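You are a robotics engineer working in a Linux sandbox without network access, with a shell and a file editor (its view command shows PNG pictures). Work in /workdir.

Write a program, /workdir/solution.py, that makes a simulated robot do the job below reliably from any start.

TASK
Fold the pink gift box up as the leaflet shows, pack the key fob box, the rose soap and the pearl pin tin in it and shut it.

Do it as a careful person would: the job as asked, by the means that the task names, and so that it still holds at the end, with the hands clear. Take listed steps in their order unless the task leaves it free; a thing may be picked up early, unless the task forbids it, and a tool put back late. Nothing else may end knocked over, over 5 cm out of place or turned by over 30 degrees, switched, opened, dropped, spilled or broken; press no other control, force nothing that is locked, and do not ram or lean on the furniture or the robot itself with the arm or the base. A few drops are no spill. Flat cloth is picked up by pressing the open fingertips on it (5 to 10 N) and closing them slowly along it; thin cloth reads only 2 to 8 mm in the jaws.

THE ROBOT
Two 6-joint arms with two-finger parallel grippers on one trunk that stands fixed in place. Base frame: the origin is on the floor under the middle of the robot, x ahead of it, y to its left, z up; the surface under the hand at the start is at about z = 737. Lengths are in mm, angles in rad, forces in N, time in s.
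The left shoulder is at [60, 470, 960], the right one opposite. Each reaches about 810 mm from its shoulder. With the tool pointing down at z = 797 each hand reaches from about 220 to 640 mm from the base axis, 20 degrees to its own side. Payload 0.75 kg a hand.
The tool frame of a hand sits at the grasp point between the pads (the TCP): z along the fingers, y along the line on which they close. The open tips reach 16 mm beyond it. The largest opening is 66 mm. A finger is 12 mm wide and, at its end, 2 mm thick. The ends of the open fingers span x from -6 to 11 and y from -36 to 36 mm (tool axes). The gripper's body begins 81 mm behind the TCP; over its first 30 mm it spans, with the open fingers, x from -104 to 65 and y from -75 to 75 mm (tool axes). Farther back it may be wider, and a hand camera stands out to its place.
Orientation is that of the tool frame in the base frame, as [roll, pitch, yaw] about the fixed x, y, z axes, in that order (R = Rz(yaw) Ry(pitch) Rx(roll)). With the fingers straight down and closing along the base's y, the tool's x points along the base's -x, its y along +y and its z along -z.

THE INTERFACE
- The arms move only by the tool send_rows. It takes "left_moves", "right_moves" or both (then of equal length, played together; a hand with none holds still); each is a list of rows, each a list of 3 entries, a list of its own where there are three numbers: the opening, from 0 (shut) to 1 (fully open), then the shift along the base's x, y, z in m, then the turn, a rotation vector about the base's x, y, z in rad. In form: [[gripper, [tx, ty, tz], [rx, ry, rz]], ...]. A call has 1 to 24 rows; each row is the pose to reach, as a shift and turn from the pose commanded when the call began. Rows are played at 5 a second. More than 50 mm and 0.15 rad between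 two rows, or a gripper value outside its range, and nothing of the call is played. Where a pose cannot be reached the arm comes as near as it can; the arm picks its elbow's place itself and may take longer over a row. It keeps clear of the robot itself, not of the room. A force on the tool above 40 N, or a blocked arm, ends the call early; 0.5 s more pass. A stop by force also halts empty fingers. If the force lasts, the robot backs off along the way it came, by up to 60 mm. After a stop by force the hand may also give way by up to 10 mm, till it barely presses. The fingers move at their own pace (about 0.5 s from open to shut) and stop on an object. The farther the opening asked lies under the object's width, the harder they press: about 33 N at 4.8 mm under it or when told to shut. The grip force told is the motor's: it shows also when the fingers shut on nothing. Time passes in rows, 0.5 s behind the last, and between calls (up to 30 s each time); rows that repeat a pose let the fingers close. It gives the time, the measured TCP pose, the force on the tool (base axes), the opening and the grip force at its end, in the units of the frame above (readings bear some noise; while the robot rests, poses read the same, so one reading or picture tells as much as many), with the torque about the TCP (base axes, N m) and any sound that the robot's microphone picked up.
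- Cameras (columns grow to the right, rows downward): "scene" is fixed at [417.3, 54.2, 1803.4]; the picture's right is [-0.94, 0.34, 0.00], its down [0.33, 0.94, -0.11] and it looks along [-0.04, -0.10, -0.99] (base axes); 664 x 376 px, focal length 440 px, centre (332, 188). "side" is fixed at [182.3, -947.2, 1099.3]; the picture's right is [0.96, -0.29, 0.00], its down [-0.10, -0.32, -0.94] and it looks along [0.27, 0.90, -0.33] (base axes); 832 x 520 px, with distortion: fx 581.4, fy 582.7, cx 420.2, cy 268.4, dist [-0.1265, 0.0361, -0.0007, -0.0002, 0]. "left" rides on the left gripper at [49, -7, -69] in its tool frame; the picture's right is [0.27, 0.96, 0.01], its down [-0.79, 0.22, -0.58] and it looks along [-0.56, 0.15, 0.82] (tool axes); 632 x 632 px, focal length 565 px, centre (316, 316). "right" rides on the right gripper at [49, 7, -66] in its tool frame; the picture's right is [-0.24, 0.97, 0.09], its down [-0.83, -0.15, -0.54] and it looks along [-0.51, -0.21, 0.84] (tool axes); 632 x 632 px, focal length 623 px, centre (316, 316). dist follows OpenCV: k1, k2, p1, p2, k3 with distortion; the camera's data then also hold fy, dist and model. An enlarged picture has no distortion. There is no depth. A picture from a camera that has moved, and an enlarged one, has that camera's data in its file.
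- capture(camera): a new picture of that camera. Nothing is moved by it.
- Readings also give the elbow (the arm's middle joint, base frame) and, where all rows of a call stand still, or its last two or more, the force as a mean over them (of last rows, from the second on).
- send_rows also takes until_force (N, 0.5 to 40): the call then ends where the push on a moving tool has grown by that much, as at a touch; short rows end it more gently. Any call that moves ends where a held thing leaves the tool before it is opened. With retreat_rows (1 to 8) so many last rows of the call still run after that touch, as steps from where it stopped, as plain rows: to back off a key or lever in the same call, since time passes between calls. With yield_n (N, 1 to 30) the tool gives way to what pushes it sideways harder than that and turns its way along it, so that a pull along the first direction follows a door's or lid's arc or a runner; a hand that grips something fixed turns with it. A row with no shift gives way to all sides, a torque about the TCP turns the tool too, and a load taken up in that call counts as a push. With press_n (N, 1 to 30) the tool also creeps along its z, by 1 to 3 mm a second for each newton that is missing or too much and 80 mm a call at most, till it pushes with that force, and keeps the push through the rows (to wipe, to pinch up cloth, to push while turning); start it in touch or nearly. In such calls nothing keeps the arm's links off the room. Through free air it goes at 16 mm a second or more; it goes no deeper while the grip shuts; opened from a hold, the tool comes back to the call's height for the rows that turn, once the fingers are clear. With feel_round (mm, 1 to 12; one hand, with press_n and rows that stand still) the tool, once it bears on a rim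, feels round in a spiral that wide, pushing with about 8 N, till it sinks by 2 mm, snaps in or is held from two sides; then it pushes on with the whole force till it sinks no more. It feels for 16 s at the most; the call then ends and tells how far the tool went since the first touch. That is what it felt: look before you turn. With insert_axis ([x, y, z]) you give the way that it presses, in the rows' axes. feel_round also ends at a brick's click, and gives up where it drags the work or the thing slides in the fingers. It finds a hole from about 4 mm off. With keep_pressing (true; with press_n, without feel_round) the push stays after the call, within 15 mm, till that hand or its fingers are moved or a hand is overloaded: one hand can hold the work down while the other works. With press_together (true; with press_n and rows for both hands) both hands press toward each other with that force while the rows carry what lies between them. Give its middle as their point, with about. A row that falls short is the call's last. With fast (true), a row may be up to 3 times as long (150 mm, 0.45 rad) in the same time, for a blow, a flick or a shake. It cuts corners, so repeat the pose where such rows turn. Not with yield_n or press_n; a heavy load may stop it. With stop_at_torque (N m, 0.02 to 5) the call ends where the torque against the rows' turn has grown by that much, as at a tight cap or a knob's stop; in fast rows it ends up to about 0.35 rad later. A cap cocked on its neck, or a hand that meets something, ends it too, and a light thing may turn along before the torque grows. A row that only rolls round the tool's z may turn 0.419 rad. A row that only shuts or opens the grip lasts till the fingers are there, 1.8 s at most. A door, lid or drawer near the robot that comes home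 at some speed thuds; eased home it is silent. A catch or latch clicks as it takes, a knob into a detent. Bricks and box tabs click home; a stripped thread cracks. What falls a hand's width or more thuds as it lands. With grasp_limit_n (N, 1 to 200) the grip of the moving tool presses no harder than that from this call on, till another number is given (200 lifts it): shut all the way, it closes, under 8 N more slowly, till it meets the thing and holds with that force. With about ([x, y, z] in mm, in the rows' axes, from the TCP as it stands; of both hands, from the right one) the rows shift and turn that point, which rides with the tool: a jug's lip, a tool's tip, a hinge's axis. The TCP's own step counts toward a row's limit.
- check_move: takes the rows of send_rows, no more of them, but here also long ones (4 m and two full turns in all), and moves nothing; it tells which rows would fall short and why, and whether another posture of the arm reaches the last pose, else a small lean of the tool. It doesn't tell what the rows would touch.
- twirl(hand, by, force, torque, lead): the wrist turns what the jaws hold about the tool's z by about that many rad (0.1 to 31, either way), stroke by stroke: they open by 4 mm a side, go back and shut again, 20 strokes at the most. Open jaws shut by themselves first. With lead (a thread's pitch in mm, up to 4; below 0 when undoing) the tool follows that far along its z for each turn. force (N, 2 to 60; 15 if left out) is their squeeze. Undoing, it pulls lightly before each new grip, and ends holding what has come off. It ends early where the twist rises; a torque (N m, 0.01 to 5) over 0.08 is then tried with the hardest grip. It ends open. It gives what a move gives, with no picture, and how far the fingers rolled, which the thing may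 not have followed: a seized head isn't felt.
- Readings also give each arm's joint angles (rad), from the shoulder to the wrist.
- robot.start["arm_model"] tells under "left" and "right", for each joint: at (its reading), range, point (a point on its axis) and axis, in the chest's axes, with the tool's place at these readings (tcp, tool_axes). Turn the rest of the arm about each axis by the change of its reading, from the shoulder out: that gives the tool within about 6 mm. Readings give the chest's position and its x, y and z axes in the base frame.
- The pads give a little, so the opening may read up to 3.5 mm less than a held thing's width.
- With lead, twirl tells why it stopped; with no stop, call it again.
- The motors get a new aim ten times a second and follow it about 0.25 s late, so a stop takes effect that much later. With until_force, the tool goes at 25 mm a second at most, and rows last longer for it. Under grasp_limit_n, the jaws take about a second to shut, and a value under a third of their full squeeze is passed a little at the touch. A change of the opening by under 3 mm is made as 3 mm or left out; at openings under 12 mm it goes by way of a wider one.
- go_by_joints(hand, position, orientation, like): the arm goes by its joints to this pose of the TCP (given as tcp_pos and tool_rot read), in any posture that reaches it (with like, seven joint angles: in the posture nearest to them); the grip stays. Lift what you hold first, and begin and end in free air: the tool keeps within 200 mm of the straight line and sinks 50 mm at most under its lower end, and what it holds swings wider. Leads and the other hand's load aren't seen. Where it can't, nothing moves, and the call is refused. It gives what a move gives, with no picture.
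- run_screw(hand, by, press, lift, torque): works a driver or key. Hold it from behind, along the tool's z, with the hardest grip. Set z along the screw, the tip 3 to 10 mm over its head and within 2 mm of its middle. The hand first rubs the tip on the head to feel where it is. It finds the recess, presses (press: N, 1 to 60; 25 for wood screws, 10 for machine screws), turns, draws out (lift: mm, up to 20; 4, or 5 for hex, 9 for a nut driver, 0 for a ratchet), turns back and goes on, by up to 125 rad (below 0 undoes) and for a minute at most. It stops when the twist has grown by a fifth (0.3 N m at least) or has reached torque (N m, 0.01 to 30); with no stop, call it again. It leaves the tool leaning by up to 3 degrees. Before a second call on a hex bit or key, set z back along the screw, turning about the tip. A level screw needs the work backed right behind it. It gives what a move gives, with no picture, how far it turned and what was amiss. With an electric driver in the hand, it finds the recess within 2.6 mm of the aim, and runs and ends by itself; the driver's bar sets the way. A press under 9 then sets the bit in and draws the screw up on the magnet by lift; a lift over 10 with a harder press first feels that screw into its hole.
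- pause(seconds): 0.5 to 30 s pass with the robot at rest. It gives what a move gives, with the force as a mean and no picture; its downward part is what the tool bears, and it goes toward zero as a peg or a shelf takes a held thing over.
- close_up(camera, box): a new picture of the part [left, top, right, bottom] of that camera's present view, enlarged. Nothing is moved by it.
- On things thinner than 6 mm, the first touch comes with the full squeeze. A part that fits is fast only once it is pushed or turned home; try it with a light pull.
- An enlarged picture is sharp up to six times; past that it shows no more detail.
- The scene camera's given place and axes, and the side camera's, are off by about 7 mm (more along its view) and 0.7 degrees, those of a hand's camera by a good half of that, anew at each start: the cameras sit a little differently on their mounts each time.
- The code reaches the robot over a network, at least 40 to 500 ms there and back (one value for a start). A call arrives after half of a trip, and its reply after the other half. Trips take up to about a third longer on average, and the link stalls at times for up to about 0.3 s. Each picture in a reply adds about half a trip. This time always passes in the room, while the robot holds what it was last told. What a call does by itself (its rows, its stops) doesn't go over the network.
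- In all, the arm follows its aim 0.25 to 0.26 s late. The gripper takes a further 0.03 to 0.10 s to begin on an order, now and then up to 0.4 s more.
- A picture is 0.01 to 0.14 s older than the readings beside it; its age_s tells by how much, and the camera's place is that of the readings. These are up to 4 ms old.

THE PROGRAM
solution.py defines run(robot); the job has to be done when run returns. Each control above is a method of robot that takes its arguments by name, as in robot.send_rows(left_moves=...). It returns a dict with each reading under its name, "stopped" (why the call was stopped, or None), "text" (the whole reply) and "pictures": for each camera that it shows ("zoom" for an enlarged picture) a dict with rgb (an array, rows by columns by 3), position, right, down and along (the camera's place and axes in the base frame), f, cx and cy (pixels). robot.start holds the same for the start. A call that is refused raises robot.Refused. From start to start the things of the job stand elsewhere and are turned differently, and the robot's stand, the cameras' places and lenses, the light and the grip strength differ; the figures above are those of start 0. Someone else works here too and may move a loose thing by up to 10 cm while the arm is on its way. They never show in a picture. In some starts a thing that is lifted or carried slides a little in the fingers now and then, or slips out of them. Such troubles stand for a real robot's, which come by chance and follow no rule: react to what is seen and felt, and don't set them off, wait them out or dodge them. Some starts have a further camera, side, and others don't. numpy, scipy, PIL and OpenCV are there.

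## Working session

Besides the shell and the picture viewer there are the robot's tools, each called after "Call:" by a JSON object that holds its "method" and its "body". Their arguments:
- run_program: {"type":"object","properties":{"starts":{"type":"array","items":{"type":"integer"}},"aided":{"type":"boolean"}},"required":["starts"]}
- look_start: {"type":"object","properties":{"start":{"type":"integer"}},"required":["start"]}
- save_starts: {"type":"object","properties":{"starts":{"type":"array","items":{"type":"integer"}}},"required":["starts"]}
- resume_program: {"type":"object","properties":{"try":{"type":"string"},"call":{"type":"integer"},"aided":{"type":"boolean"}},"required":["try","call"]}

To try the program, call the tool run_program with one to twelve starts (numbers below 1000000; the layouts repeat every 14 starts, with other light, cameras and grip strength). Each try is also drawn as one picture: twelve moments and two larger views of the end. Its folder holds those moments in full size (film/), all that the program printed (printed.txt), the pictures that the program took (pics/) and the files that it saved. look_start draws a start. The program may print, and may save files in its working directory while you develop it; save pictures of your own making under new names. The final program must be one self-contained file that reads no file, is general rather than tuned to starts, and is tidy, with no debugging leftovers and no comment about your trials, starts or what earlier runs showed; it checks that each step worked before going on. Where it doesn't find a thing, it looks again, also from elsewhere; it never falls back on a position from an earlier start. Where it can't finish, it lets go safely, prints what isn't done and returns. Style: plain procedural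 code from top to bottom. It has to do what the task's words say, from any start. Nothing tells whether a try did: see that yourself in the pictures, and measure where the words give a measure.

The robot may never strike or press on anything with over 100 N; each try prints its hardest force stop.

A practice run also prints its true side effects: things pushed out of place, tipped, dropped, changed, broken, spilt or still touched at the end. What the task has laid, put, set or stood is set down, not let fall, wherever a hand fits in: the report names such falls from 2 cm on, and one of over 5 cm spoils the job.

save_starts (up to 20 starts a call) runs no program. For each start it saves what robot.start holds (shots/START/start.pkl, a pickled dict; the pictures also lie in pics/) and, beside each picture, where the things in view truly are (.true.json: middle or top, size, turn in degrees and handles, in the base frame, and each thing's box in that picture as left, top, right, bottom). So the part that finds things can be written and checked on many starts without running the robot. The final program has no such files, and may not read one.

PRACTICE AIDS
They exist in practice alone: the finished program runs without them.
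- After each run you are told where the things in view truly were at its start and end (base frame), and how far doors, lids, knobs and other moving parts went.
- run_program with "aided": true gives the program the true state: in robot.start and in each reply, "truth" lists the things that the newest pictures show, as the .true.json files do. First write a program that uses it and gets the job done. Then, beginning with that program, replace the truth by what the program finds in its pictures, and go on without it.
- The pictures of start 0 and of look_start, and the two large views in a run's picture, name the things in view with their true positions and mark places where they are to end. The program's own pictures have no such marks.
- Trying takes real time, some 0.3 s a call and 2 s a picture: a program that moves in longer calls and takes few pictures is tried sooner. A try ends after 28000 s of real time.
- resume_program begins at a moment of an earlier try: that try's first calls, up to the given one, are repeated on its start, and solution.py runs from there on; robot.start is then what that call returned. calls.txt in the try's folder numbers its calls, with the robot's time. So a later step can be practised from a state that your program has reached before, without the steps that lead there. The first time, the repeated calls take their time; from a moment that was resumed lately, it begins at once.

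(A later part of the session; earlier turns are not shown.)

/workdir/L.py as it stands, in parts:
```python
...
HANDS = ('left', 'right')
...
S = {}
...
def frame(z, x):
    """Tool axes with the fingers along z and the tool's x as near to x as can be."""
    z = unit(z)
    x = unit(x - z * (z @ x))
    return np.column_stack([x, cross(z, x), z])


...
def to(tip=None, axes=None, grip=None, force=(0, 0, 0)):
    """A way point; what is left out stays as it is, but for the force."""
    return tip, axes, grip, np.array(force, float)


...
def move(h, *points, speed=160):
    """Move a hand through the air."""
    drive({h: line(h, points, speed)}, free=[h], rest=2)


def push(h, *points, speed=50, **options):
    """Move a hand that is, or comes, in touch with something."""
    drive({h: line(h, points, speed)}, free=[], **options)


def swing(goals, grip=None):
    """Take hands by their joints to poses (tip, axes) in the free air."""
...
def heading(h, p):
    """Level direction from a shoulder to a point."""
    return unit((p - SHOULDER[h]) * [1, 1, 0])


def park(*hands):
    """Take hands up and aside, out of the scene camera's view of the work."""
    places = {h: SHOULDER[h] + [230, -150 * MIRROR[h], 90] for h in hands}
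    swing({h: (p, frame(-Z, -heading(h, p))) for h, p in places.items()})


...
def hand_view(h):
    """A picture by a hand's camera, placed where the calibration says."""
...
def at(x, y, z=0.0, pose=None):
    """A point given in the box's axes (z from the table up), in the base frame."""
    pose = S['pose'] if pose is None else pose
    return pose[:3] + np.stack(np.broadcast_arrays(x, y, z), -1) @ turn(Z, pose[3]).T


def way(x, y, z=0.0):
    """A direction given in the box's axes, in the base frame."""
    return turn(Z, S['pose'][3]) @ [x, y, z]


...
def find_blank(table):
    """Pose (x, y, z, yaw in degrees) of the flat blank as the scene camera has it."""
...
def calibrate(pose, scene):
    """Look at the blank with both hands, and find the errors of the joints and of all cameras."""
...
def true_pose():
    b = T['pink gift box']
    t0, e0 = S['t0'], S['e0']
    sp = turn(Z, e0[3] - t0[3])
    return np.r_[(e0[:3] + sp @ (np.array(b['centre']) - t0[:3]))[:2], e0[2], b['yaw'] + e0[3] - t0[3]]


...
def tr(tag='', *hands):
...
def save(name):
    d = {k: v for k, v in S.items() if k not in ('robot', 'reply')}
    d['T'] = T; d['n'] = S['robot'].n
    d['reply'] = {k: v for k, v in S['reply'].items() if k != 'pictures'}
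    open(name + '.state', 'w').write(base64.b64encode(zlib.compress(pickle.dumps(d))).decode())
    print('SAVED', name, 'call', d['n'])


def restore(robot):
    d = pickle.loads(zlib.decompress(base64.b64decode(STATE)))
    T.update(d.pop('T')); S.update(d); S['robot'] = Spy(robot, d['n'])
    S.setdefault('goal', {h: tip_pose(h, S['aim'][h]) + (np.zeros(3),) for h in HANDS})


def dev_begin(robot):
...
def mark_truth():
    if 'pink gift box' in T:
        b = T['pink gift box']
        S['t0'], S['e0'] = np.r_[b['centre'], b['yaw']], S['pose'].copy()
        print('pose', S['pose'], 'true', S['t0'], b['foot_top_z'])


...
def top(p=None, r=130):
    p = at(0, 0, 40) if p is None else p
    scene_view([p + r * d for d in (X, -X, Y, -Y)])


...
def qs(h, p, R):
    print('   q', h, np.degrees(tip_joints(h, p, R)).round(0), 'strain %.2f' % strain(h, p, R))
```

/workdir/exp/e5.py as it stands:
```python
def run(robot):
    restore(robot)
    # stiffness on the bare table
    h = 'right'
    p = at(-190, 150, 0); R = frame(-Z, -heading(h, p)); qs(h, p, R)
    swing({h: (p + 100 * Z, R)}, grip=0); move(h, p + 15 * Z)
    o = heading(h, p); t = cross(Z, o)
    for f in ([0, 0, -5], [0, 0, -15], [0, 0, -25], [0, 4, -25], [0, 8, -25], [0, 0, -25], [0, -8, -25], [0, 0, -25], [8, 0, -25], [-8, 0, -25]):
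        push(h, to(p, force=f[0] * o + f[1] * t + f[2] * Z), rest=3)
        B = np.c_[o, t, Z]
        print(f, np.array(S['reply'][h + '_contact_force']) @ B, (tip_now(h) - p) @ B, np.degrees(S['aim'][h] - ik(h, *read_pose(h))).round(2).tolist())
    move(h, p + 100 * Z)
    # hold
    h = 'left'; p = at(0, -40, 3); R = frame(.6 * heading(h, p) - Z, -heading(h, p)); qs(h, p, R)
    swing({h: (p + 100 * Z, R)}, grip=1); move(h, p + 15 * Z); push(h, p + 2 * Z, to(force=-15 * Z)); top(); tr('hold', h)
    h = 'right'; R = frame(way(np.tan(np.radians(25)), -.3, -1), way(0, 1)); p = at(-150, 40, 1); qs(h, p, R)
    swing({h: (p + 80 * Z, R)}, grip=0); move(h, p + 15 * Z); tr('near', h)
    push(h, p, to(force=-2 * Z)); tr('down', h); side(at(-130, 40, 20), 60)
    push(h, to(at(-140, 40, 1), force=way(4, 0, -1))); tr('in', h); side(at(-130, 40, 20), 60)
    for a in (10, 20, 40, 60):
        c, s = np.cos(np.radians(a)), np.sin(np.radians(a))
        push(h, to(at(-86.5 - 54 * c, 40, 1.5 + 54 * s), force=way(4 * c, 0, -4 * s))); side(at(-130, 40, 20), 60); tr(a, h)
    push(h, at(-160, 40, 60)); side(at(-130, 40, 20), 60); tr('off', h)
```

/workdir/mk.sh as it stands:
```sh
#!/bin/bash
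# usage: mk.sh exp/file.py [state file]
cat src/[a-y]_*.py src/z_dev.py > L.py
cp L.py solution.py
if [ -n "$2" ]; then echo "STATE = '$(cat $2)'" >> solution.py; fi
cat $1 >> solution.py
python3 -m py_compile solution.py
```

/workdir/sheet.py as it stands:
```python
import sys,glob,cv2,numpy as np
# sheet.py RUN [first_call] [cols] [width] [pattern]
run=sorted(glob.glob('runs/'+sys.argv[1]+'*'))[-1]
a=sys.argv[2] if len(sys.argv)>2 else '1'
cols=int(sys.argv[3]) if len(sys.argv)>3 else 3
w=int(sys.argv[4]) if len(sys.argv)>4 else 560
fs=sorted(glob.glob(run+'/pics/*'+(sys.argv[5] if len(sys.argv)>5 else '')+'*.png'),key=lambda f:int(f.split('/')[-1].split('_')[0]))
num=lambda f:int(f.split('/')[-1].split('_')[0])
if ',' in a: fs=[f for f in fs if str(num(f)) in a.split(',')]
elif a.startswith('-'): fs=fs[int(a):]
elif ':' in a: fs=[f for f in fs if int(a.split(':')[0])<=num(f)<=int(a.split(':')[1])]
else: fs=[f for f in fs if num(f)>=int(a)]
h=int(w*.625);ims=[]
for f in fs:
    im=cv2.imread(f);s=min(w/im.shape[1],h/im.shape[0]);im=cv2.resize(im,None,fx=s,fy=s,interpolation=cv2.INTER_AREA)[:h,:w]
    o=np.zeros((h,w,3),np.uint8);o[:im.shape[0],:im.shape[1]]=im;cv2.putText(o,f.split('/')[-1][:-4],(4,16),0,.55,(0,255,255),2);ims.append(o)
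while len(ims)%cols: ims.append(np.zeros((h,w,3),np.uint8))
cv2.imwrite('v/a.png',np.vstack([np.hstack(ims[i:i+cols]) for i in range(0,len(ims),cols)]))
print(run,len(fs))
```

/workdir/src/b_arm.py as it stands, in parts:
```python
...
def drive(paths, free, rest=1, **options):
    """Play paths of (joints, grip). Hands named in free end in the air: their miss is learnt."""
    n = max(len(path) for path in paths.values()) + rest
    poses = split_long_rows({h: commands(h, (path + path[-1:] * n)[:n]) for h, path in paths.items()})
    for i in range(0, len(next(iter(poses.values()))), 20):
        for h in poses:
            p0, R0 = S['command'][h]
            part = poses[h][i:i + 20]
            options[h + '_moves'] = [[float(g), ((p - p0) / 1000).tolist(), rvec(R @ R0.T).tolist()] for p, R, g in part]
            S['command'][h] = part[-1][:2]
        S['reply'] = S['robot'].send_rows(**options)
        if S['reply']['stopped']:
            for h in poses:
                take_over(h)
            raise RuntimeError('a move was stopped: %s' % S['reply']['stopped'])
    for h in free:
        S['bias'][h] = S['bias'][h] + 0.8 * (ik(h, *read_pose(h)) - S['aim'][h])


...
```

Call:
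{"method": "resume_program", "body": {"try": "006_start6", "call": 34, "aided": true}}

```text
start 6: the program crashed; ended at 94 s after 5 calls; force stops 1, the hardest at 42 N; side effects: none; picture: runs/007_start6/film.png
truly, at the start (base frame, mm): pink gift box middle [419.0, -78.0, 734.0], turned 161.0 degrees; key fob box middle [519.0, 209.0, 742.0], turned 58.0 degrees; pink gift box inside top [419.0, -79.0, 736.0], turned 161.0 degrees; rose soap middle [421.0, 330.0, 742.0], turned 118.0 degrees; pearl pin tin middle [294.0, 162.0, 742.0], turned 143.0 degrees; pink gift box right side middle [313.0, -40.0, 734.0], turned to -0.0 degrees (shut 90.0, open 0.0); pink gift box right back ear middle [277.0, -141.0, 734.0], turned to 0.0 degrees (shut 90.0, open 0.0); pink gift box right front ear middle [349.0, 61.0, 734.0], turned to -0.0 degrees (shut 90.0, open 0.0); pink gift box back wall middle [383.0, -180.0, 734.0], turned to -0.0 degrees (shut 90.0, open 0.0); pink gift box front wall middle [456.0, 24.0, 734.0], turned to -0.0 degrees (shut 90.0, open 0.0); pink gift box wall top middle [466.0, 53.0, 734.0], turned to -0.0 degrees (shut 90.0, open 0.0); pink gift box inner wall middle [475.0, 80.0, 734.0], turned to -0.0 degrees (shut 90.0, open 0.0); pink gift box left side middle [526.0, -115.0, 734.0], turned to -0.0 degrees (shut 90.0, open 0.0); pink gift box left back ear middle [490.0, -217.0, 734.0], turned to 0.0 degrees (shut 90.0, open 0.0); pink gift box left front ear middle [562.0, -14.0, 734.0], turned to -0.0 degrees (shut 90.0, open 0.0); pink gift box right lid wing middle [251.0, -246.0, 734.0], turned to 0.0 degrees (shut 90.0, open 0.0)
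truly, at the end (base frame, mm): pink gift box middle [419.0, -78.0, 734.0], turned 161.0 degrees; key fob box middle [519.0, 209.0, 742.0], turned 58.0 degrees; pink gift box inside top [419.0, -79.0, 736.0], turned 161.0 degrees; rose soap middle [421.0, 330.0, 742.0], turned 118.0 degrees; pearl pin tin middle [294.0, 162.0, 742.0], turned 143.0 degrees; pink gift box left back ear middle [490.0, -217.0, 734.0], turned to 0.0 degrees (shut 90.0, open 0.0); pink gift box left lid wing middle [444.0, -314.0, 734.0], turned to 0.0 degrees (shut 90.0, open 0.0); pink gift box left side middle [526.0, -115.0, 734.0], turned to -0.0 degrees (shut 90.0, open 0.0); pink gift box back wall middle [383.0, -180.0, 734.0], turned to -0.0 degrees (shut 90.0, open 0.0); pink gift box lid middle [349.0, -277.0, 734.0], turned to -0.0 degrees (shut 90.0, open 0.0); pink gift box lid flap middle [316.0, -370.0, 734.0], turned to 0.0 degrees (shut 90.0, open 0.0); pink gift box left front ear middle [562.0, -14.0, 734.0], turned to -0.0 degrees (shut 90.0, open 0.0); pink gift box right lid wing middle [251.0, -246.0, 734.0], turned to 0.0 degrees (shut 90.0, open 0.0); pink gift box right back ear middle [277.0, -141.0, 734.0], turned to 0.0 degrees (shut 90.0, open 0.0); grey plug middle [460.0, -582.0, 739.0], turned 5.0 degrees; pink gift box front wall middle [456.0, 24.0, 734.0], turned to -0.0 degrees (shut 90.0, open 0.0)
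truly, parts that move: pink gift box right side turns from 90 (shut) to 0 (open) degrees: -0 at the start, -0 to -0 on the way, -0 at the end; pink gift box right back ear turns from 90 (shut) to 0 (open) degrees: 0 at the start, 0 to 0 on the way, 0 at the end; pink gift box right front ear turns from 90 (shut) to 0 (open) degrees: -0 at the start, -0 to -0 on the way, -0 at the end; pink gift box back wall turns from 90 (shut) to 0 (open) degrees: -0 at the start, -0 to -0 on the way, -0 at the end; pink gift box front wall turns from 90 (shut) to 0 (open) degrees: -0 at the start, -0 to -0 on the way, -0 at the end; pink gift box wall top turns from 90 (shut) to 0 (open) degrees: -0 at the start, -0 to -0 on the way, -0 at the end; pink gift box inner wall turns from 90 (shut) to 0 (open) degrees: -0 at the start, -0 to -0 on the way, -0 at the end; pink gift box left side turns from 90 (shut) to 0 (open) degrees: -0 at the start, -0 to -0 on the way, -0 at the end
   q right [21. 49. 74. -0. 55.  0.] strain 0.08
[0, 0, -5] [-4.2  1.  15. ] [-2.3 -0.6  2.3] [0.06, 0.99, -0.06, -0.01, -0.45, -0.04]
[0, 0, -15] [-4.   0.8 25.3] [-2.2 -0.7  2. ] [0.13, 2.04, 0.63, -0.15, -0.49, 0.1]
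   [39] stops so far: 1, the hardest at 42 N
   [39] stopped in row 5 (right hand): the force on the tool passed its limit at 42 N (the readings are from after the stop); the commanded pose is now the measured one
Traceback (most recent call last):
  File "solution.py", line 597, in run
    push(h, to(p, force=f[0] * o + f[1] * t + f[2] * Z), rest=3)
    ~~~~^^^^^^^^^^^^^^^^^^^^^^^^^^^^^^^^^^^^^^^^^^^^^^^^^^^^^^^^
  File "solution.py", line 205, in push
    drive({h: line(h, points, speed)}, free=[], **options)
    ~~~~~^^^^^^^^^^^^^^^^^^^^^^^^^^^^^^^^^^^^^^^^^^^^^^^^^
  File "solution.py", line 173, in drive
    raise RuntimeError('a move was stopped: %s' % S['reply']['stopped'])
RuntimeError: a move was stopped: stopped in row 5 (right hand): the force on the tool passed its limit at 42 N (the readings are from after the stop); the commanded pose is now the measured one
```

```bash
cd /workdir; python3 - <<'E'
s=open('exp/e5.py').read()
s=s.replace("([0, 0, -5], [0, 0, -15], [0, 0, -25], [0, 4, -25], [0, 8, -25], [0, 0, -25], [0, -8, -25], [0, 0, -25], [8, 0, -25], [-8, 0, -25])","([0, 0, -1], [0, 0, -14], [0, 3, -14], [0, 6, -14], [0, 0, -14], [0, -6, -14], [0, 0, -14], [6, 0, -14], [-6, 0, -14])")
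s=s.replace("    # hold\n","""    for x in (-160, -120):
        p = at(x, 100, 0); move(h, p + 20 * Z); push(h, p, to(force=-2 * Z)); tr('', h); move(h, p + 30 * Z)
    move(h, at(-190, 150, 100))
""").replace("force=-15 * Z","force=-10 * Z")
open('exp/e5.py','w').write(s)
E
./mk.sh exp/e5.py runs/006_start6/cal.state
```

```text
(no output)
```

Call:
{"method": "resume_program", "body": {"try": "006_start6", "call": 34, "aided": true}}

```text
start 6: the program ran to its end; ended at 151 s after 40 calls; force stops 0; side effects: order box is still touched; picture: runs/008_start6/film.png
truly, at the start (base frame, mm): pink gift box middle [419.0, -78.0, 734.0], turned 161.0 degrees; key fob box middle [519.0, 209.0, 742.0], turned 58.0 degrees; pink gift box inside top [419.0, -79.0, 736.0], turned 161.0 degrees; rose soap middle [421.0, 330.0, 742.0], turned 118.0 degrees; pearl pin tin middle [294.0, 162.0, 742.0], turned 143.0 degrees; pink gift box right side middle [313.0, -40.0, 734.0], turned to -0.0 degrees (shut 90.0, open 0.0); pink gift box right back ear middle [277.0, -141.0, 734.0], turned to 0.0 degrees (shut 90.0, open 0.0); pink gift box right front ear middle [349.0, 61.0, 734.0], turned to -0.0 degrees (shut 90.0, open 0.0); pink gift box back wall middle [383.0, -180.0, 734.0], turned to -0.0 degrees (shut 90.0, open 0.0); pink gift box front wall middle [456.0, 24.0, 734.0], turned to -0.0 degrees (shut 90.0, open 0.0); pink gift box wall top middle [466.0, 53.0, 734.0], turned to -0.0 degrees (shut 90.0, open 0.0); pink gift box inner wall middle [475.0, 80.0, 734.0], turned to -0.0 degrees (shut 90.0, open 0.0); pink gift box left side middle [526.0, -115.0, 734.0], turned to -0.0 degrees (shut 90.0, open 0.0); pink gift box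 left back ear middle [490.0, -217.0, 734.0], turned to 0.0 degrees (shut 90.0, open 0.0); pink gift box left front ear middle [562.0, -14.0, 734.0], turned to -0.0 degrees (shut 90.0, open 0.0); pink gift box right lid wing middle [251.0, -246.0, 734.0], turned to 0.0 degrees (shut 90.0, open 0.0)
truly, at the end (base frame, mm): pink gift box middle [418.0, -75.0, 734.0], turned 160.0 degrees; key fob box middle [519.0, 209.0, 742.0], turned 58.0 degrees; pink gift box inside top [418.0, -77.0, 736.0], turned 160.0 degrees; rose soap middle [421.0, 330.0, 742.0], turned 118.0 degrees; pearl pin tin middle [294.0, 162.0, 742.0], turned 143.0 degrees; pink gift box front wall middle [455.0, 27.0, 734.0], turned to 0.0 degrees (shut 90.0, open 0.0); pink gift box wall top middle [465.0, 55.0, 734.0], turned to -0.0 degrees (shut 90.0, open 0.0); pink gift box left side middle [525.0, -114.0, 734.0], turned to 0.2 degrees (shut 90.0, open 0.0); pink gift box left back ear middle [488.0, -215.0, 734.0], turned to 0.0 degrees (shut 90.0, open 0.0); pink gift box right side middle [312.0, -37.0, 734.0], turned to 0.0 degrees (shut 90.0, open 0.0); pink gift box inner wall middle [475.0, 82.0, 734.0], turned to -0.0 degrees (shut 90.0, open 0.0); pink gift box right front ear middle [349.0, 64.0, 734.0], turned to 0.0 degrees (shut 90.0, open 0.0); pink gift box left front ear middle [561.0, -12.0, 734.0], turned to 0.0 degrees (shut 90.0, open 0.0); pink gift box back wall middle [382.0, -177.0, 734.0], turned to 0.0 degrees (shut 90.0, open 0.0); pink gift box right back ear middle [276.0, -138.0, 734.0], turned to 0.0 degrees (shut 90.0, open 0.0); pink gift box left lid wing middle [442.0, -312.0, 734.0], turned to 0.0 degrees (shut 90.0, open 0.0)
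truly, parts that move: pink gift box right side turns from 90 (shut) to 0 (open) degrees: -0 at the start, -0 to -0 on the way, 0 at the end; pink gift box right back ear turns from 90 (shut) to 0 (open) degrees: 0 at the start, 0 to 0 on the way, 0 at the end; pink gift box right front ear turns from 90 (shut) to 0 (open) degrees: -0 at the start, -0 to -0 on the way, 0 at the end; pink gift box back wall turns from 90 (shut) to 0 (open) degrees: -0 at the start, -0 to -0 on the way, 0 at the end; pink gift box front wall turns from 90 (shut) to 0 (open) degrees: -0 at the start, -0 to -0 on the way, 0 at the end; pink gift box wall top turns from 90 (shut) to 0 (open) degrees: -0 at the start, -0 to -0 on the way, -0 at the end; pink gift box inner wall turns from 90 (shut) to 0 (open) degrees: -0 at the start, -0 to -0 on the way, -0 at the end; pink gift box left side turns from 90 (shut) to 0 (open) degrees: -0 at the start, -0 to 0.4 on the way, 0.2 at the end
   q right [21. 49. 74. -0. 55.  0.] strain 0.08
[0, 0, -1] [-5.2  0.7 10.7] [-1.8 -0.6  2.5] [0.18, 0.63, -0.43, -0.3, -0.16, 0.24]
[0, 0, -14] [-5.   0.6 23.9] [-1.8 -0.8  2.1] [0.19, 2.01, 0.41, -0.3, -0.19, 0.25]
[0, 3, -14] [-6.6 -3.3 23. ] [-1.7 -0.6  2.1] [1.05, 2.0, 0.43, 0.1, -0.2, 0.28]
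[0, 6, -14] [-3.3 -5.2 26.3] [-1.5 -0.5  2.1] [1.93, 1.98, 0.48, 0.5, -0.22, 0.21]
[0, 0, -14] [-4.2 -0.2 23. ] [-1.7 -0.8  2.1] [0.25, 2.0, 0.43, -0.44, -0.2, 0.27]
[0, -6, -14] [-6.3  5.4 23.6] [-1.8 -1.1  2.1] [-1.54, 1.95, 0.55, -1.11, -0.37, 0.19]
[0, 0, -14] [-3.6  0.1 23.7] [-1.6 -0.8  2. ] [0.22, 1.9, 0.62, -0.37, -0.4, 0.32]
[6, 0, -14] [-15.2  -0.4  14.9] [ 4.2 -0.6  2.2] [0.19, 1.67, -0.05, -0.34, -0.76, -0.24]
[-6, 0, -14] [12.8  0.6 19.2] [-0.7 -0.6  2. ] [0.24, 1.95, 1.68, -0.5, 1.24, 0.01]
[48]   box[0. 0.] 0 t0 | r [-160.9   98.3    2.1] e[-0.9 -1.7  2.1] F[-3. -4. 10.]
[51]   box[-2. -2.] 0 t0 | r [-121.3  101.1    4.6] e[-1.3  1.1  4.6] F[ 1.  1. 13.]
   q left [54. 53. 71. -1. 26. -5.] strain 0.60
[58] hold  box[-0. -2.] 0 t0 | l [  0.3 -40.9   5.7] e[ 0.3 -0.9  0.7] F[-6.  4. 13.]
   q right [ 22.  69.  39.  28.  80. -51.] strain 1.10
[60] near  box[-0. -2.] 0 t0 | r [-148.1   38.3   17.5] e[ 1.9 -1.7  1.5] F[6. 5. 2.]
[61] down  box[-0. -2.] 0 t0 | r [-150.3   39.1    4.1] e[-0.3 -0.9  3.1] F[-4. -3. 11.]
[63] in  box[ 1. -2.] 0 t0 | r [-142.4   43.6    4. ] e[-2.4  3.6  3. ] F[-12.  -8.   0.]
[66] 10  box[ 1. -3.] -1 t0 | r [-140.8   46.8    4.9] e[-1.1  6.8 -6. ] F[-14.  -9.  -3.]
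[68] 20  box[ 2. -3.] -1 t0 | r [-122.6   39.7    9.9] e[ 14.7  -0.3 -10.1] F[-9. -9. -4.]
[70] 40  box[ 2. -3.] -1 t0 | r [-118.1   42.2   25.3] e[  9.8   2.2 -10.9] F[-7. -8. -4.]
[72] 60  box[ 2. -3.] -1 t0 | r [-105.6   44.6   37.5] e[  7.9   4.6 -10.7] F[-8. -7. -3.]
[74] off  box[ 2. -3.] -1 t0 | r [-162.5   42.2   60.2] e[-2.5  2.2  0.2] F[10.  8.  1.]
```

```bash
cd /workdir; ls runs/008_start6/pics | head -20; python3 sheet.py 008 -7 2 832; python3 -c "
import cv2;i=cv2.imread('v/a.png');cv2.imwrite('v/a.png',i[:1040])"
```

```text
079_zoom.json
079_zoom.png
084_zoom.json
084_zoom.png
086_zoom.json
086_zoom.png
089_zoom.json
089_zoom.png
091_zoom.json
091_zoom.png
093_zoom.json
093_zoom.png
095_zoom.json
095_zoom.png
098_zoom.json
098_zoom.png
runs/008_start6 7
```

View /workdir/v/a.png

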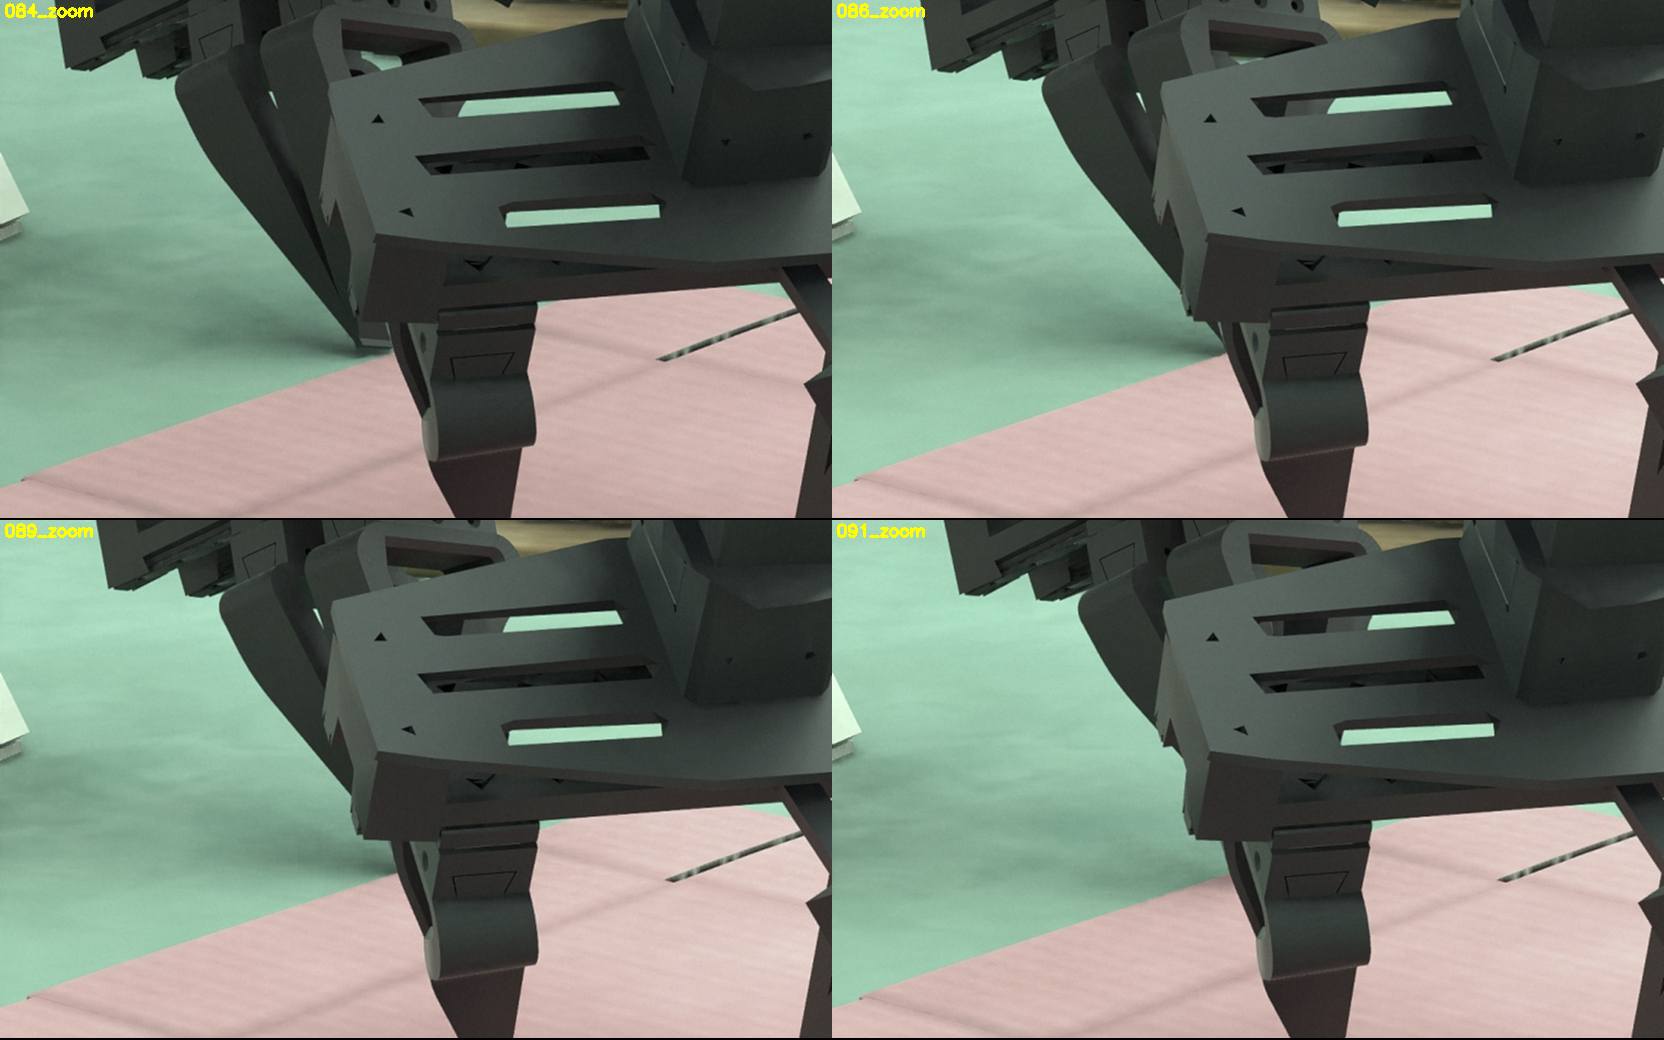

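```bash
cd /workdir; cat > exp/e6.py <<'E'
def run(robot):
    robot = dev_begin(robot)
    S['scene'] = np.zeros(6)
    park(*HANDS)
    S['pose'], view = find_blank(737)
    calibrate(S['pose'], view)
    x, f, n = S.pop('debug'); print(n, np.abs(f).max())
    mark_truth(); save('cal')
    h = 'left'; p = at(30, -55, 3); R = frame(.6 * heading(h, p) - Z, -heading(h, p)); qs(h, p, R)
    swing({h: (p + 100 * Z, R)}, grip=1); move(h, p + 15 * Z); push(h, p + 2 * Z, to(force=-14 * Z)); top(); tr('hold', h)
    save('hold')
    h = 'right'
    for lean, g, F in ((25, 0, 6), (42, 0, 4), (10, 1, 4), (30, 1, 4), (50, 1, 4)):
        S['pose'] = true_pose()
        print('VARIANT', lean, g)
        R = frame(way(np.tan(np.radians(lean)), 0, -1), way(0, 1))
        o = R[:, 1] * 33 * g * np.sign(R[2, 1])
        p = at(-150, 55, 1); qs(h, p + o, R)
        swing({h: (p + o + 60 * Z, R)}, grip=g); move(h, p + o + 12 * Z)
        push(h, p + o); tr('down', h)
        push(h, at(-140, 55, 0) + o, to(force=way(F, 0, 0)), speed=25); hand_view(h); tr('in', h)
        for a in (7, 14, 21):
            c, s = np.cos(np.radians(a)), np.sin(np.radians(a))
            push(h, to(at(-86.5 - 54 * c, 55, 1.5 + 54 * s) + o, force=way(F, 0, 0)), speed=25)
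            if a == 14: hand_view(h)
            tr(a, h)
        move(h, at(-160, 55, 30) + o); tr('off', h)
        move(h, at(-160, 55, 80) + o)
E
./mk.sh exp/e6.py
```

```text
(no output)
```

Call:
{"method": "run_program", "body": {"starts": [0], "aided": true}}

```text
start 0: the program ran to its end; ended at 175 s after 93 calls; force stops 0; side effects: order box is still touched; order box front is still touched; picture: runs/009_start0/film.png
truly, at the start (base frame, mm): pink gift box middle [371.0, -136.0, 738.0], turned 165.0 degrees; key fob box middle [333.0, 129.0, 747.0], turned -150.0 degrees; pink gift box inside top [371.0, -138.0, 740.0], turned 165.0 degrees; rose soap middle [409.0, 252.0, 747.0], turned 127.0 degrees; pearl pin tin middle [434.0, 153.0, 746.0], turned -42.0 degrees; pink gift box back wall middle [343.0, -241.0, 738.0], turned to -0.0 degrees (shut 90.0, open 0.0); pink gift box left side middle [480.0, -166.0, 738.0], turned to -0.0 degrees (shut 90.0, open 0.0); pink gift box left back ear middle [452.0, -269.0, 738.0], turned to 0.0 degrees (shut 90.0, open 0.0); pink gift box right side middle [262.0, -106.0, 738.0], turned to -0.0 degrees (shut 90.0, open 0.0); pink gift box front wall middle [399.0, -32.0, 738.0], turned to -0.0 degrees (shut 90.0, open 0.0); pink gift box right back ear middle [234.0, -210.0, 738.0], turned to 0.0 degrees (shut 90.0, open 0.0); pink gift box left front ear middle [508.0, -62.0, 738.0], turned to -0.0 degrees (shut 90.0, open 0.0); pink gift box wall top middle [407.0, -3.0, 738.0], turned to -0.0 degrees (shut 90.0, open 0.0); pink gift box lid middle [316.0, -340.0, 738.0], turned to 0.0 degrees (shut 90.0, open 0.0); pink gift box inner wall middle [415.0, 26.0, 738.0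], turned to -0.0 degrees (shut 90.0, open 0.0); pink gift box right front ear middle [290.0, -3.0, 738.0], turned to -0.0 degrees (shut 90.0, open 0.0)
truly, at the end (base frame, mm): pink gift box middle [368.0, -137.0, 738.0], turned 163.0 degrees; key fob box middle [333.0, 129.0, 747.0], turned -150.0 degrees; pink gift box inside top [367.0, -138.0, 740.0], turned 163.0 degrees; rose soap middle [409.0, 252.0, 747.0], turned 127.0 degrees; pearl pin tin middle [434.0, 153.0, 746.0], turned -42.0 degrees; pink gift box front wall middle [399.0, -33.0, 738.0], turned to -0.0 degrees (shut 90.0, open 0.0); pink gift box wall top middle [408.0, -4.0, 738.0], turned to 0.0 degrees (shut 90.0, open 0.0); pink gift box right front ear middle [291.0, -1.0, 738.0], turned to 0.0 degrees (shut 90.0, open 0.0); pink gift box right side middle [259.0, -104.0, 738.0], turned to 0.0 degrees (shut 90.0, open 0.0); pink gift box inner wall middle [416.0, 24.0, 738.0], turned to -0.0 degrees (shut 90.0, open 0.0); pink gift box left back ear middle [445.0, -272.0, 739.0], turned to 0.6 degrees (shut 90.0, open 0.0); pink gift box left front ear middle [507.0, -66.0, 738.0], turned to 0.0 degrees (shut 90.0, open 0.0); pink gift box left lid wing middle [404.0, -372.0, 738.0], turned to 0.0 degrees (shut 90.0, open 0.0); pink gift box left side middle [476.0, -169.0, 738.0], turned to -0.0 degrees (shut 90.0, open 0.0); pink gift box back wall middle [337.0, -240.0, 738.0], turned to 0.0 degrees (shut 90.0, open 0.0); pink gift box right back ear middle [229.0, -207.0, 738.0], turned to 0.0 degrees (shut 90.0, open 0.0)
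truly, parts that move: pink gift box back wall turns from 90 (shut) to 0 (open) degrees: -0 at the start, -0 to -0 on the way, 0 at the end; pink gift box left side turns from 90 (shut) to 0 (open) degrees: -0 at the start, -0 to 0.5 on the way, -0 at the end; pink gift box left back ear turns from 90 (shut) to 0 (open) degrees: 0 at the start, 0 to 0.6 on the way, 0.6 at the end; pink gift box right side turns from 90 (shut) to 0 (open) degrees: -0 at the start, -0 to -0 on the way, 0 at the end; pink gift box front wall turns from 90 (shut) to 0 (open) degrees: -0 at the start, -0 to -0 on the way, -0 at the end; pink gift box right back ear turns from 90 (shut) to 0 (open) degrees: 0 at the start, 0 to 0 on the way, 0 at the end; pink gift box left front ear turns from 90 (shut) to 0 (open) degrees: -0 at the start, -0 to -0 on the way, 0 at the end; pink gift box wall top turns from 90 (shut) to 0 (open) degrees: -0 at the start, -0 to -0 on the way, 0 at the end
5 22.9  2.8] F[-4. -2.  1.]
[54] in  box[0. 0.] 0 t0 | r [-110.9   66.1   10. ] e[29.1 11.1 10. ] F[3. 4. 2.]
[55] 7  box[0. 0.] 0 t0 | r [-118.9   60.7   25.4] e[21.2  5.7 17.3] F[9. 7. 1.]
[57] 14  box[0. 0.] 0 t0 | r [-120.7   57.1   30.1] e[18.1  2.1 15.5] F[9. 8. 2.]
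[58] 21  box[0. 0.] 0 t0 | r [-122.5   54.1   37.1] e[14.4 -0.9 16.2] F[5. 4. 2.]
[59] off  box[0. 0.] 0 t0 | r [-126.2   81.8   25.7] e[33.8 26.8 -4.3] F[-11.  -8.  -4.]
VARIANT 10 1
   q right [ 29.  46.  78.   6.  63. -49.] strain 0.00
[63] down  box[0. 0.] 0 t0 | r [-153.9   -0.8    6.3] e[-36.4 -55.8  -0.4] F[ -7. -11.   7.]
[65] in  box[0. 0.] 0 t0 | r [-147.2    6.     6.6] e[-39.7 -49.    0.9] F[-7. -6.  5.]
[66] 7  box[1. 0.] 0 t0 | r [-135.6    6.3    7.4] e[-28.  -48.7  -6.4] F[ 0. -1. -4.]
[68] 14  box[0. 0.] 0 t0 | r [-136.5    4.5   15.4] e[-30.1 -50.5  -4.9] F[-7. -7. -4.]
[69] 21  box[0. 0.] 0 t0 | r [-136.1    4.4   21.6] e[-31.7 -50.6  -5. ] F[-7. -8. -4.]
[70] off  box[1. 0.] 0 t0 | r [-169.6   13.5   37.7] e[-42.1 -41.5   1.9] F[8. 7. 1.]
VARIANT 30 1
   q right [ 24.  58.  57.  17.  89. -55.] strain 0.54
[74] down  box[0. 0.] 0 t0 | r [-119.9   56.3   19.7] e[1.5 1.3 2.2] F[8. 5. 3.]
[76] in  box[1. 0.] 0 t0 | r [-111.5   57.1   17.8] e[-0.1  2.1  1.3] F[-14.  -7.   2.]
[77] 7  box[1. 1.] -1 t0 | r [-98.4  51.4  25.2] e[13.1 -3.6  0.6] F[-7. -7. -3.]
[79] 14  box[1. 1.] -1 t0 | r [-98.7  51.3  31.1] e[11.6 -3.7  0.1] F[-8. -7. -3.]
[80] 21  box[1. 1.] -1 t0 | r [-97.4  51.4  37.2] e[10.9 -3.6 -0.1] F[-6. -6. -3.]
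[81] off  box[1. 1.] -1 t0 | r [-129.5   55.3   48.5] e[1.9 0.3 2. ] F[7. 6. 1.]
VARIANT 50 1
   q right [ 20.  84.  12.  31. 123. -45.] strain 1.89
   [84] right hand out of reach, approached as far as the arm can: row 2 (row 2: joint 2 at its end (1 is at the shoulder); short by 24.0 mm and 0.017 rad)
[85] down  box[0. 0.] 0 t0 | r [-107.7   71.6   29.1] e[21.1 16.6  2.8] F[-7. -7.  5.]
   [86] right hand out of reach, approached as far as the arm can: row 4 (row 4: joint 2 at its end (1 is at the shoulder); short by 16.0 mm and 0.052 rad)
[87] in  box[0. 0.] 0 t0 | r [-110.4   55.3   36.8] e[ 8.4  0.3 11.6] F[8. 7. 4.]
[88] 7  box[0. 0.] 0 t0 | r [-115.8   52.2   47.8] e[ 3.1 -2.8 14.4] F[ 1.  1. -1.]
[90] 14  box[0. 0.] 0 t0 | r [-116.3   51.7   51.1] e[ 1.4 -3.3 11.3] F[-6. -4. -2.]
[91] 21  box[0. 0.] 0 t0 | r [-116.2   51.5   53.9] e[-0.5 -3.5  7.8] F[ 2.  1. -4.]
[92] off  box[0. 0.] 0 t0 | r [-122.2   78.5   58.3] e[16.5 23.5  3. ] F[-11.  -8.  -3.]
```

```bash
cd /workdir; head -18 runs/009_start0/printed.txt; python3 - <<'E'
import cv2,glob,numpy as np
fs=sorted(glob.glob('runs/009_start0/pics/*right.png'))[-10:]
cv2.imwrite('v/a.png',np.vstack([np.hstack([cv2.imread(fs[i])[:420] for i in r]) for r in ((0,1),(6,7))]))
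E
```

```text
{'left': (6, 2), 'right': (5, 1)} 2.1415215324590235
pose [ 372.9 -137.4  738.3  164.1] true [ 371. -136.  738.  165.] [737.0, 740.0]
SAVED cal call 33
   q left [59. 51. 75.  5. 26.  1.] strain 0.59
[38] hold  box[0. 0.] 0 t0 | l [ 32.2 -56.9   5.9] e[ 2.2 -1.9  0.9] F[-2.  2. 20.]
SAVED hold call 38
VARIANT 25 0
   q right [ 24.  63.  49.  13.  88. -55.] strain 0.78
[41] down  box[0. 0.] 0 t0 | r [-152.8   54.3    1.5] e[-2.8 -0.7  0.5] F[8. 7. 2.]
[43] in  box[1. 0.] 0 t0 | r [-140.9   55.9    0.6] e[-0.9  0.9  0.6] F[-5. -0.  2.]
[44] 7  box[1. 0.] -1 t0 | r [-126.7   50.1    3.9] e[13.4 -4.9 -4.2] F[-8. -7. -4.]
[46] 14  box[1. 0.] -1 t0 | r [-124.8   51.4    9.4] e[14.1 -3.6 -5.1] F[-7. -7. -5.]
[47] 21  box[1. 0.] -1 t0 | r [-124.    52.2   15.5] e[12.9 -2.8 -5.3] F[-8. -8. -4.]
[48] off  box[1. 0.] -1 t0 | r [-165.1   57.2   29.9] e[-5.1  2.2 -0.1] F[9. 7. 1.]
VARIANT 42 0
   q right [ 20.  84.  12.  24. 117. -49.] strain 1.91
   [50] right hand out of reach, approached as far as the arm can: row 5 (row 5: joint 2 at its end (1 is at the shoulder); short by 5.0 mm and 0.052 rad)
   [51] right hand out of reach, approached as far as the arm can: row 2 (row 2: joint 2 at its end (1 is at the shoulder); short by 22.0 mm and 0.0 rad)
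```

View /workdir/v/a.png

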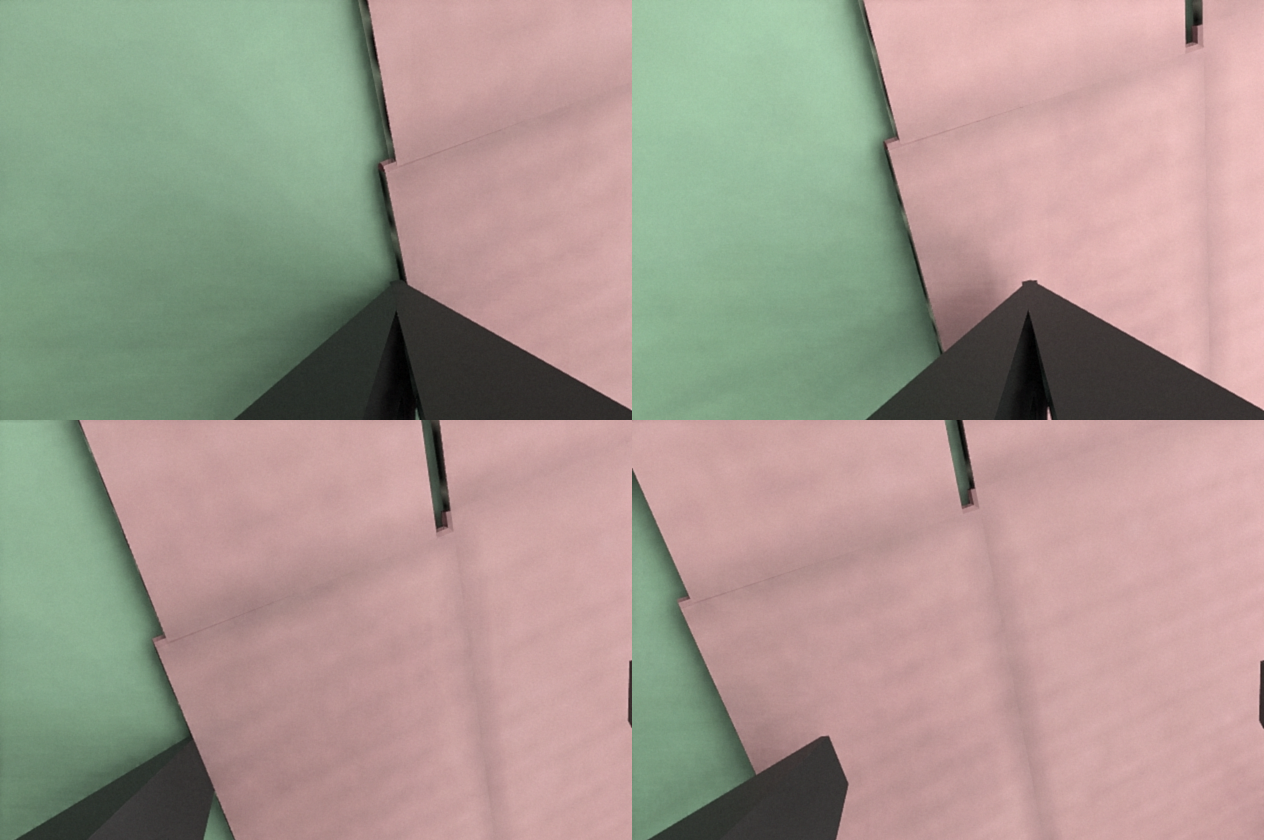

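```bash
cd /workdir; python3 - <<'E'
s=open('src/b_arm.py').read()
s=s.replace('''        if S['reply']['stopped']:
''','''        if S['reply']['stopped'] or 'short by' in S['reply']['text']:
''').replace("S['reply']['stopped'])\n","(S['reply']['stopped'] or 'out of reach'))\n")
open('src/b_arm.py','w').write(s)
E
cat > exp/e7.py <<'E'
def run(robot):
    restore(robot)
    h = 'right'
    for lean, g, F, xe, xh, y in ((30, 1, 12, -139.5, -86.5, 65), (10, 1, 12, -139.5, -86.5, 65), (20, 0, 12, -139.5, -86.5, 65), (30, 1, 5, -127, -82, 240), (50, 1, 5, -127, -82, 240)):
        S['pose'] = true_pose()
        print('VARIANT', lean, g, F, y)
        R = frame(way(np.tan(np.radians(lean)), 0, -1), way(0, 1))
        o = R[:, 1] * 33 * g * np.sign(R[2, 1])
        p = at(xe - 8, y, 1); qs(h, p + o, R)
        swing({h: (p + o + 60 * Z, R)}, grip=g); move(h, p + o + 12 * Z)
        push(h, p + o)
        push(h, at(xe, y, -.5) + o, to(force=way(F, 0, 0)), speed=25); tr('in', h)
        for z in (2, 4, 8, 14):
            push(h, to(at(xe, y, z) + o, force=way(F, 0, 0)), speed=15)
            if z == 8: hand_view(h)
            tr(z, h)
        move(h, at(xe - 20, y, 30) + o); tr('off', h)
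        move(h, at(xe - 20, y, 80) + o); top()
E
./mk.sh exp/e7.py runs/009_start0/hold.state
```

```text
(no output)
```

Call:
{"method": "resume_program", "body": {"try": "009_start0", "call": 38, "aided": true}}

```text
start 0: the program ran to its end; ended at 182 s after 60 calls; force stops 0; side effects: order box is still touched; order box front is still touched; picture: runs/010_start0/film.png
truly, at the start (base frame, mm): pink gift box middle [371.0, -136.0, 738.0], turned 165.0 degrees; key fob box middle [333.0, 129.0, 747.0], turned -150.0 degrees; pink gift box inside top [371.0, -138.0, 740.0], turned 165.0 degrees; rose soap middle [409.0, 252.0, 747.0], turned 127.0 degrees; pearl pin tin middle [434.0, 153.0, 746.0], turned -42.0 degrees; pink gift box back wall middle [343.0, -241.0, 738.0], turned to -0.0 degrees (shut 90.0, open 0.0); pink gift box left side middle [480.0, -166.0, 738.0], turned to -0.0 degrees (shut 90.0, open 0.0); pink gift box left back ear middle [452.0, -269.0, 738.0], turned to 0.0 degrees (shut 90.0, open 0.0); pink gift box right side middle [262.0, -106.0, 738.0], turned to -0.0 degrees (shut 90.0, open 0.0); pink gift box front wall middle [399.0, -32.0, 738.0], turned to -0.0 degrees (shut 90.0, open 0.0); pink gift box right back ear middle [234.0, -210.0, 738.0], turned to 0.0 degrees (shut 90.0, open 0.0); pink gift box left front ear middle [508.0, -62.0, 738.0], turned to -0.0 degrees (shut 90.0, open 0.0); pink gift box wall top middle [407.0, -3.0, 738.0], turned to -0.0 degrees (shut 90.0, open 0.0); pink gift box lid middle [316.0, -340.0, 738.0], turned to 0.0 degrees (shut 90.0, open 0.0); pink gift box inner wall middle [415.0, 26.0, 738.0], turned to -0.0 degrees (shut 90.0, open 0.0); pink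 gift box right front ear middle [290.0, -3.0, 738.0], turned to -0.0 degrees (shut 90.0, open 0.0)
truly, at the end (base frame, mm): pink gift box middle [349.0, -144.0, 738.0], turned 153.0 degrees; key fob box middle [333.0, 129.0, 747.0], turned -150.0 degrees; pink gift box inside top [348.0, -145.0, 740.0], turned 153.0 degrees; rose soap middle [409.0, 252.0, 747.0], turned 127.0 degrees; pearl pin tin middle [434.0, 153.0, 746.0], turned -42.0 degrees; pink gift box front wall middle [399.0, -47.0, 738.0], turned to -0.0 degrees (shut 90.0, open 0.0); pink gift box wall top middle [413.0, -21.0, 738.0], turned to 0.0 degrees (shut 90.0, open 0.0); pink gift box right front ear middle [298.0, 4.0, 738.0], turned to 0.0 degrees (shut 90.0, open 0.0); pink gift box right side middle [248.0, -91.0, 738.0], turned to 0.0 degrees (shut 90.0, open 0.0); pink gift box inner wall middle [426.0, 5.0, 738.0], turned to 0.0 degrees (shut 90.0, open 0.0); pink gift box left lid wing middle [341.0, -381.0, 738.0], turned to 0.2 degrees (shut 90.0, open 0.0); pink gift box left front ear middle [499.0, -100.0, 738.0], turned to 0.0 degrees (shut 90.0, open 0.0); pink gift box left side middle [449.0, -196.0, 738.0], turned to 0.3 degrees (shut 90.0, open 0.0); pink gift box left back ear middle [399.0, -291.0, 738.0], turned to 0.0 degrees (shut 90.0, open 0.0); pink gift box back wall middle [299.0, -240.0, 738.0], turned to 0.0 degrees (shut 90.0, open 0.0); pink gift box lid middle [251.0, -331.0, 738.0], turned to -0.0 degrees (shut 90.0, open 0.0)
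truly, parts that move: pink gift box back wall turns from 90 (shut) to 0 (open) degrees: -0 at the start, -0 to -0 on the way, 0 at the end; pink gift box left side turns from 90 (shut) to 0 (open) degrees: -0 at the start, -0 to 10.4 on the way, 0.3 at the end; pink gift box left back ear turns from 90 (shut) to 0 (open) degrees: 0 at the start, 0 to 0 on the way, 0 at the end; pink gift box right side turns from 90 (shut) to 0 (open) degrees: -0 at the start, -0 to -0 on the way, 0 at the end; pink gift box front wall turns from 90 (shut) to 0 (open) degrees: -0 at the start, -0 to -0 on the way, -0 at the end; pink gift box right back ear turns from 90 (shut) to 0 (open) degrees: 0 at the start, 0 to 0 on the way, 0 at the end; pink gift box left front ear turns from 90 (shut) to 0 (open) degrees: -0 at the start, -0 to -0 on the way, 0 at the end; pink gift box wall top turns from 90 (shut) to 0 (open) degrees: -0 at the start, -0 to -0 on the way, 0 at the end
ox[5. 3.] -3 t0 | r [-103.7   74.9   26.6] e[ 7.3  9.9 -3.9] F[-14.  -1.  -5.]
[48] off  box[5. 3.] -3 t0 | r [-131.3   66.4   44.2] e[-0.4  1.4 -2.3] F[8. 7. 1.]
VARIANT 10 1 12 65
   q right [ 29.  43.  85.   6.  59. -49.] strain 0.00
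[54] in  box[3. 2.] -2 t0 | r [-103.4   70.7    7. ] e[3.6 5.7 1.8] F[-15.  -5.   5.]
[55] 2  box[4. 3.] -3 t0 | r [-100.2   74.3    7.4] e[ 6.8  9.3 -0.3] F[-14.  -3.  -4.]
[56] 4  box[5. 4.] -3 t0 | r [-99.7  75.3   8.1] e[ 7.3 10.3 -1.6] F[-14.  -3.  -5.]
[58] 8 Ls=4 box[5. 4.] -4 t0 | r [-98.9  76.1  11.9] e[ 8.1 11.1 -1.9] F[-14.  -1.  -4.]
[59] 14 Ls=10 box[5. 4.] -4 t0 | r [-98.   76.9  17.1] e[ 9.  11.9 -2.6] F[-10.   1.  -5.]
[60] off  box[5. 4.] -4 t0 | r [-128.5   65.    37.3] e[-1.5  0.   1.5] F[4. 5. 2.]
VARIANT 20 0 12 65
   q right [ 22.  50.  75.  12.  71. -53.] strain 0.08
[66] in  box[3. 2.] -2 t0 | r [-137.1   72.8    0.7] e[2.4 7.8 1.2] F[-14.  -1.   5.]
[67] 2  box[4. 4.] -2 t0 | r [-135.1   75.     0.8] e[ 4.4 10.  -1.2] F[-17.  -3.  -2.]
[68] 4  box[5. 4.] -3 t0 | r [-134.4   75.9    1.4] e[ 5.1 10.9 -2.6] F[-16.  -3.  -4.]
[70] 8 Ls=4 box[5. 4.] -3 t0 | r [-133.5   77.2    4.5] e[ 6.  12.2 -3.5] F[-14.  -2.  -5.]
[71] 14  box[5. 4.] -3 t0 | r [-107.9   62.1    9.1] e[31.6 -2.9 -4.9] F[-5. -6. -4.]
[72] off  box[5. 4.] -3 t0 | r [-158.9   65.4   26.7] e[ 0.6  0.4 -3.3] F[6. 6. 1.]
VARIANT 30 1 5 240
   q right [  4.  32. 112.  14.  63. -72.] strain 0.00
[78] in  box[1. 0.] 0 t0 | r [-99.5 242.1  17.5] e[-1.   2.1  1.5] F[-9. -1.  6.]
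[79] 2  box[1. 2.] -1 t0 | r [-95.2 244.3  19.3] e[3.2 4.3 0.8] F[-8. -1. -5.]
[80] 4  box[1. 2.] -1 t0 | r [-94.8 244.5  20.9] e[3.7 4.5 0.4] F[-7. -0. -4.]
[82] 8  box[1. 2.] -1 t0 | r [-88.7 241.4  23.6] e[ 9.8  1.4 -0.9] F[-5. -3. -5.]
[83] 14  box[1. 2.] -1 t0 | r [-87.9 241.5  30.4] e[10.5  1.5 -0.1] F[-3. -2. -4.]
[84] off  box[1. 2.] -1 t0 | r [-119.2  239.5   45.2] e[-0.8 -0.5 -1.3] F[ 1.  0. -4.]
VARIANT 50 1 5 240
   q right [ -0.  43.  99.  17.  85. -75.] strain 0.00
[90] in  box[2. 1.] -1 t0 | r [-103.4  241.2   27. ] e[2.4 1.2 2.2] F[-5. -0.  5.]
[91] 2  box[2. 1.] -1 t0 | r [-101.8  241.5   28.9] e[4.  1.5 1.6] F[-2.  2. -2.]
[92] 4  box[2. 1.] -1 t0 | r [-101.5  241.6   29.3] e[ 4.3  1.6 -0. ] F[-4.  1. -4.]
[94] 8  box[2. 1.] -2 t0 | r [-98.7 239.4  34.3] e[ 7.1 -0.6  1.1] F[-5. -2. -3.]
[95] 14  box[1. 2.] -1 t0 | r [-98.6 239.   39.9] e[ 7.1 -1.   0.7] F[-5. -3. -4.]
[96] off  box[1. 2.] -1 t0 | r [-125.6  238.9   54.6] e[ 0.2 -1.1 -0.7] F[ 1.  1. -3.]
```

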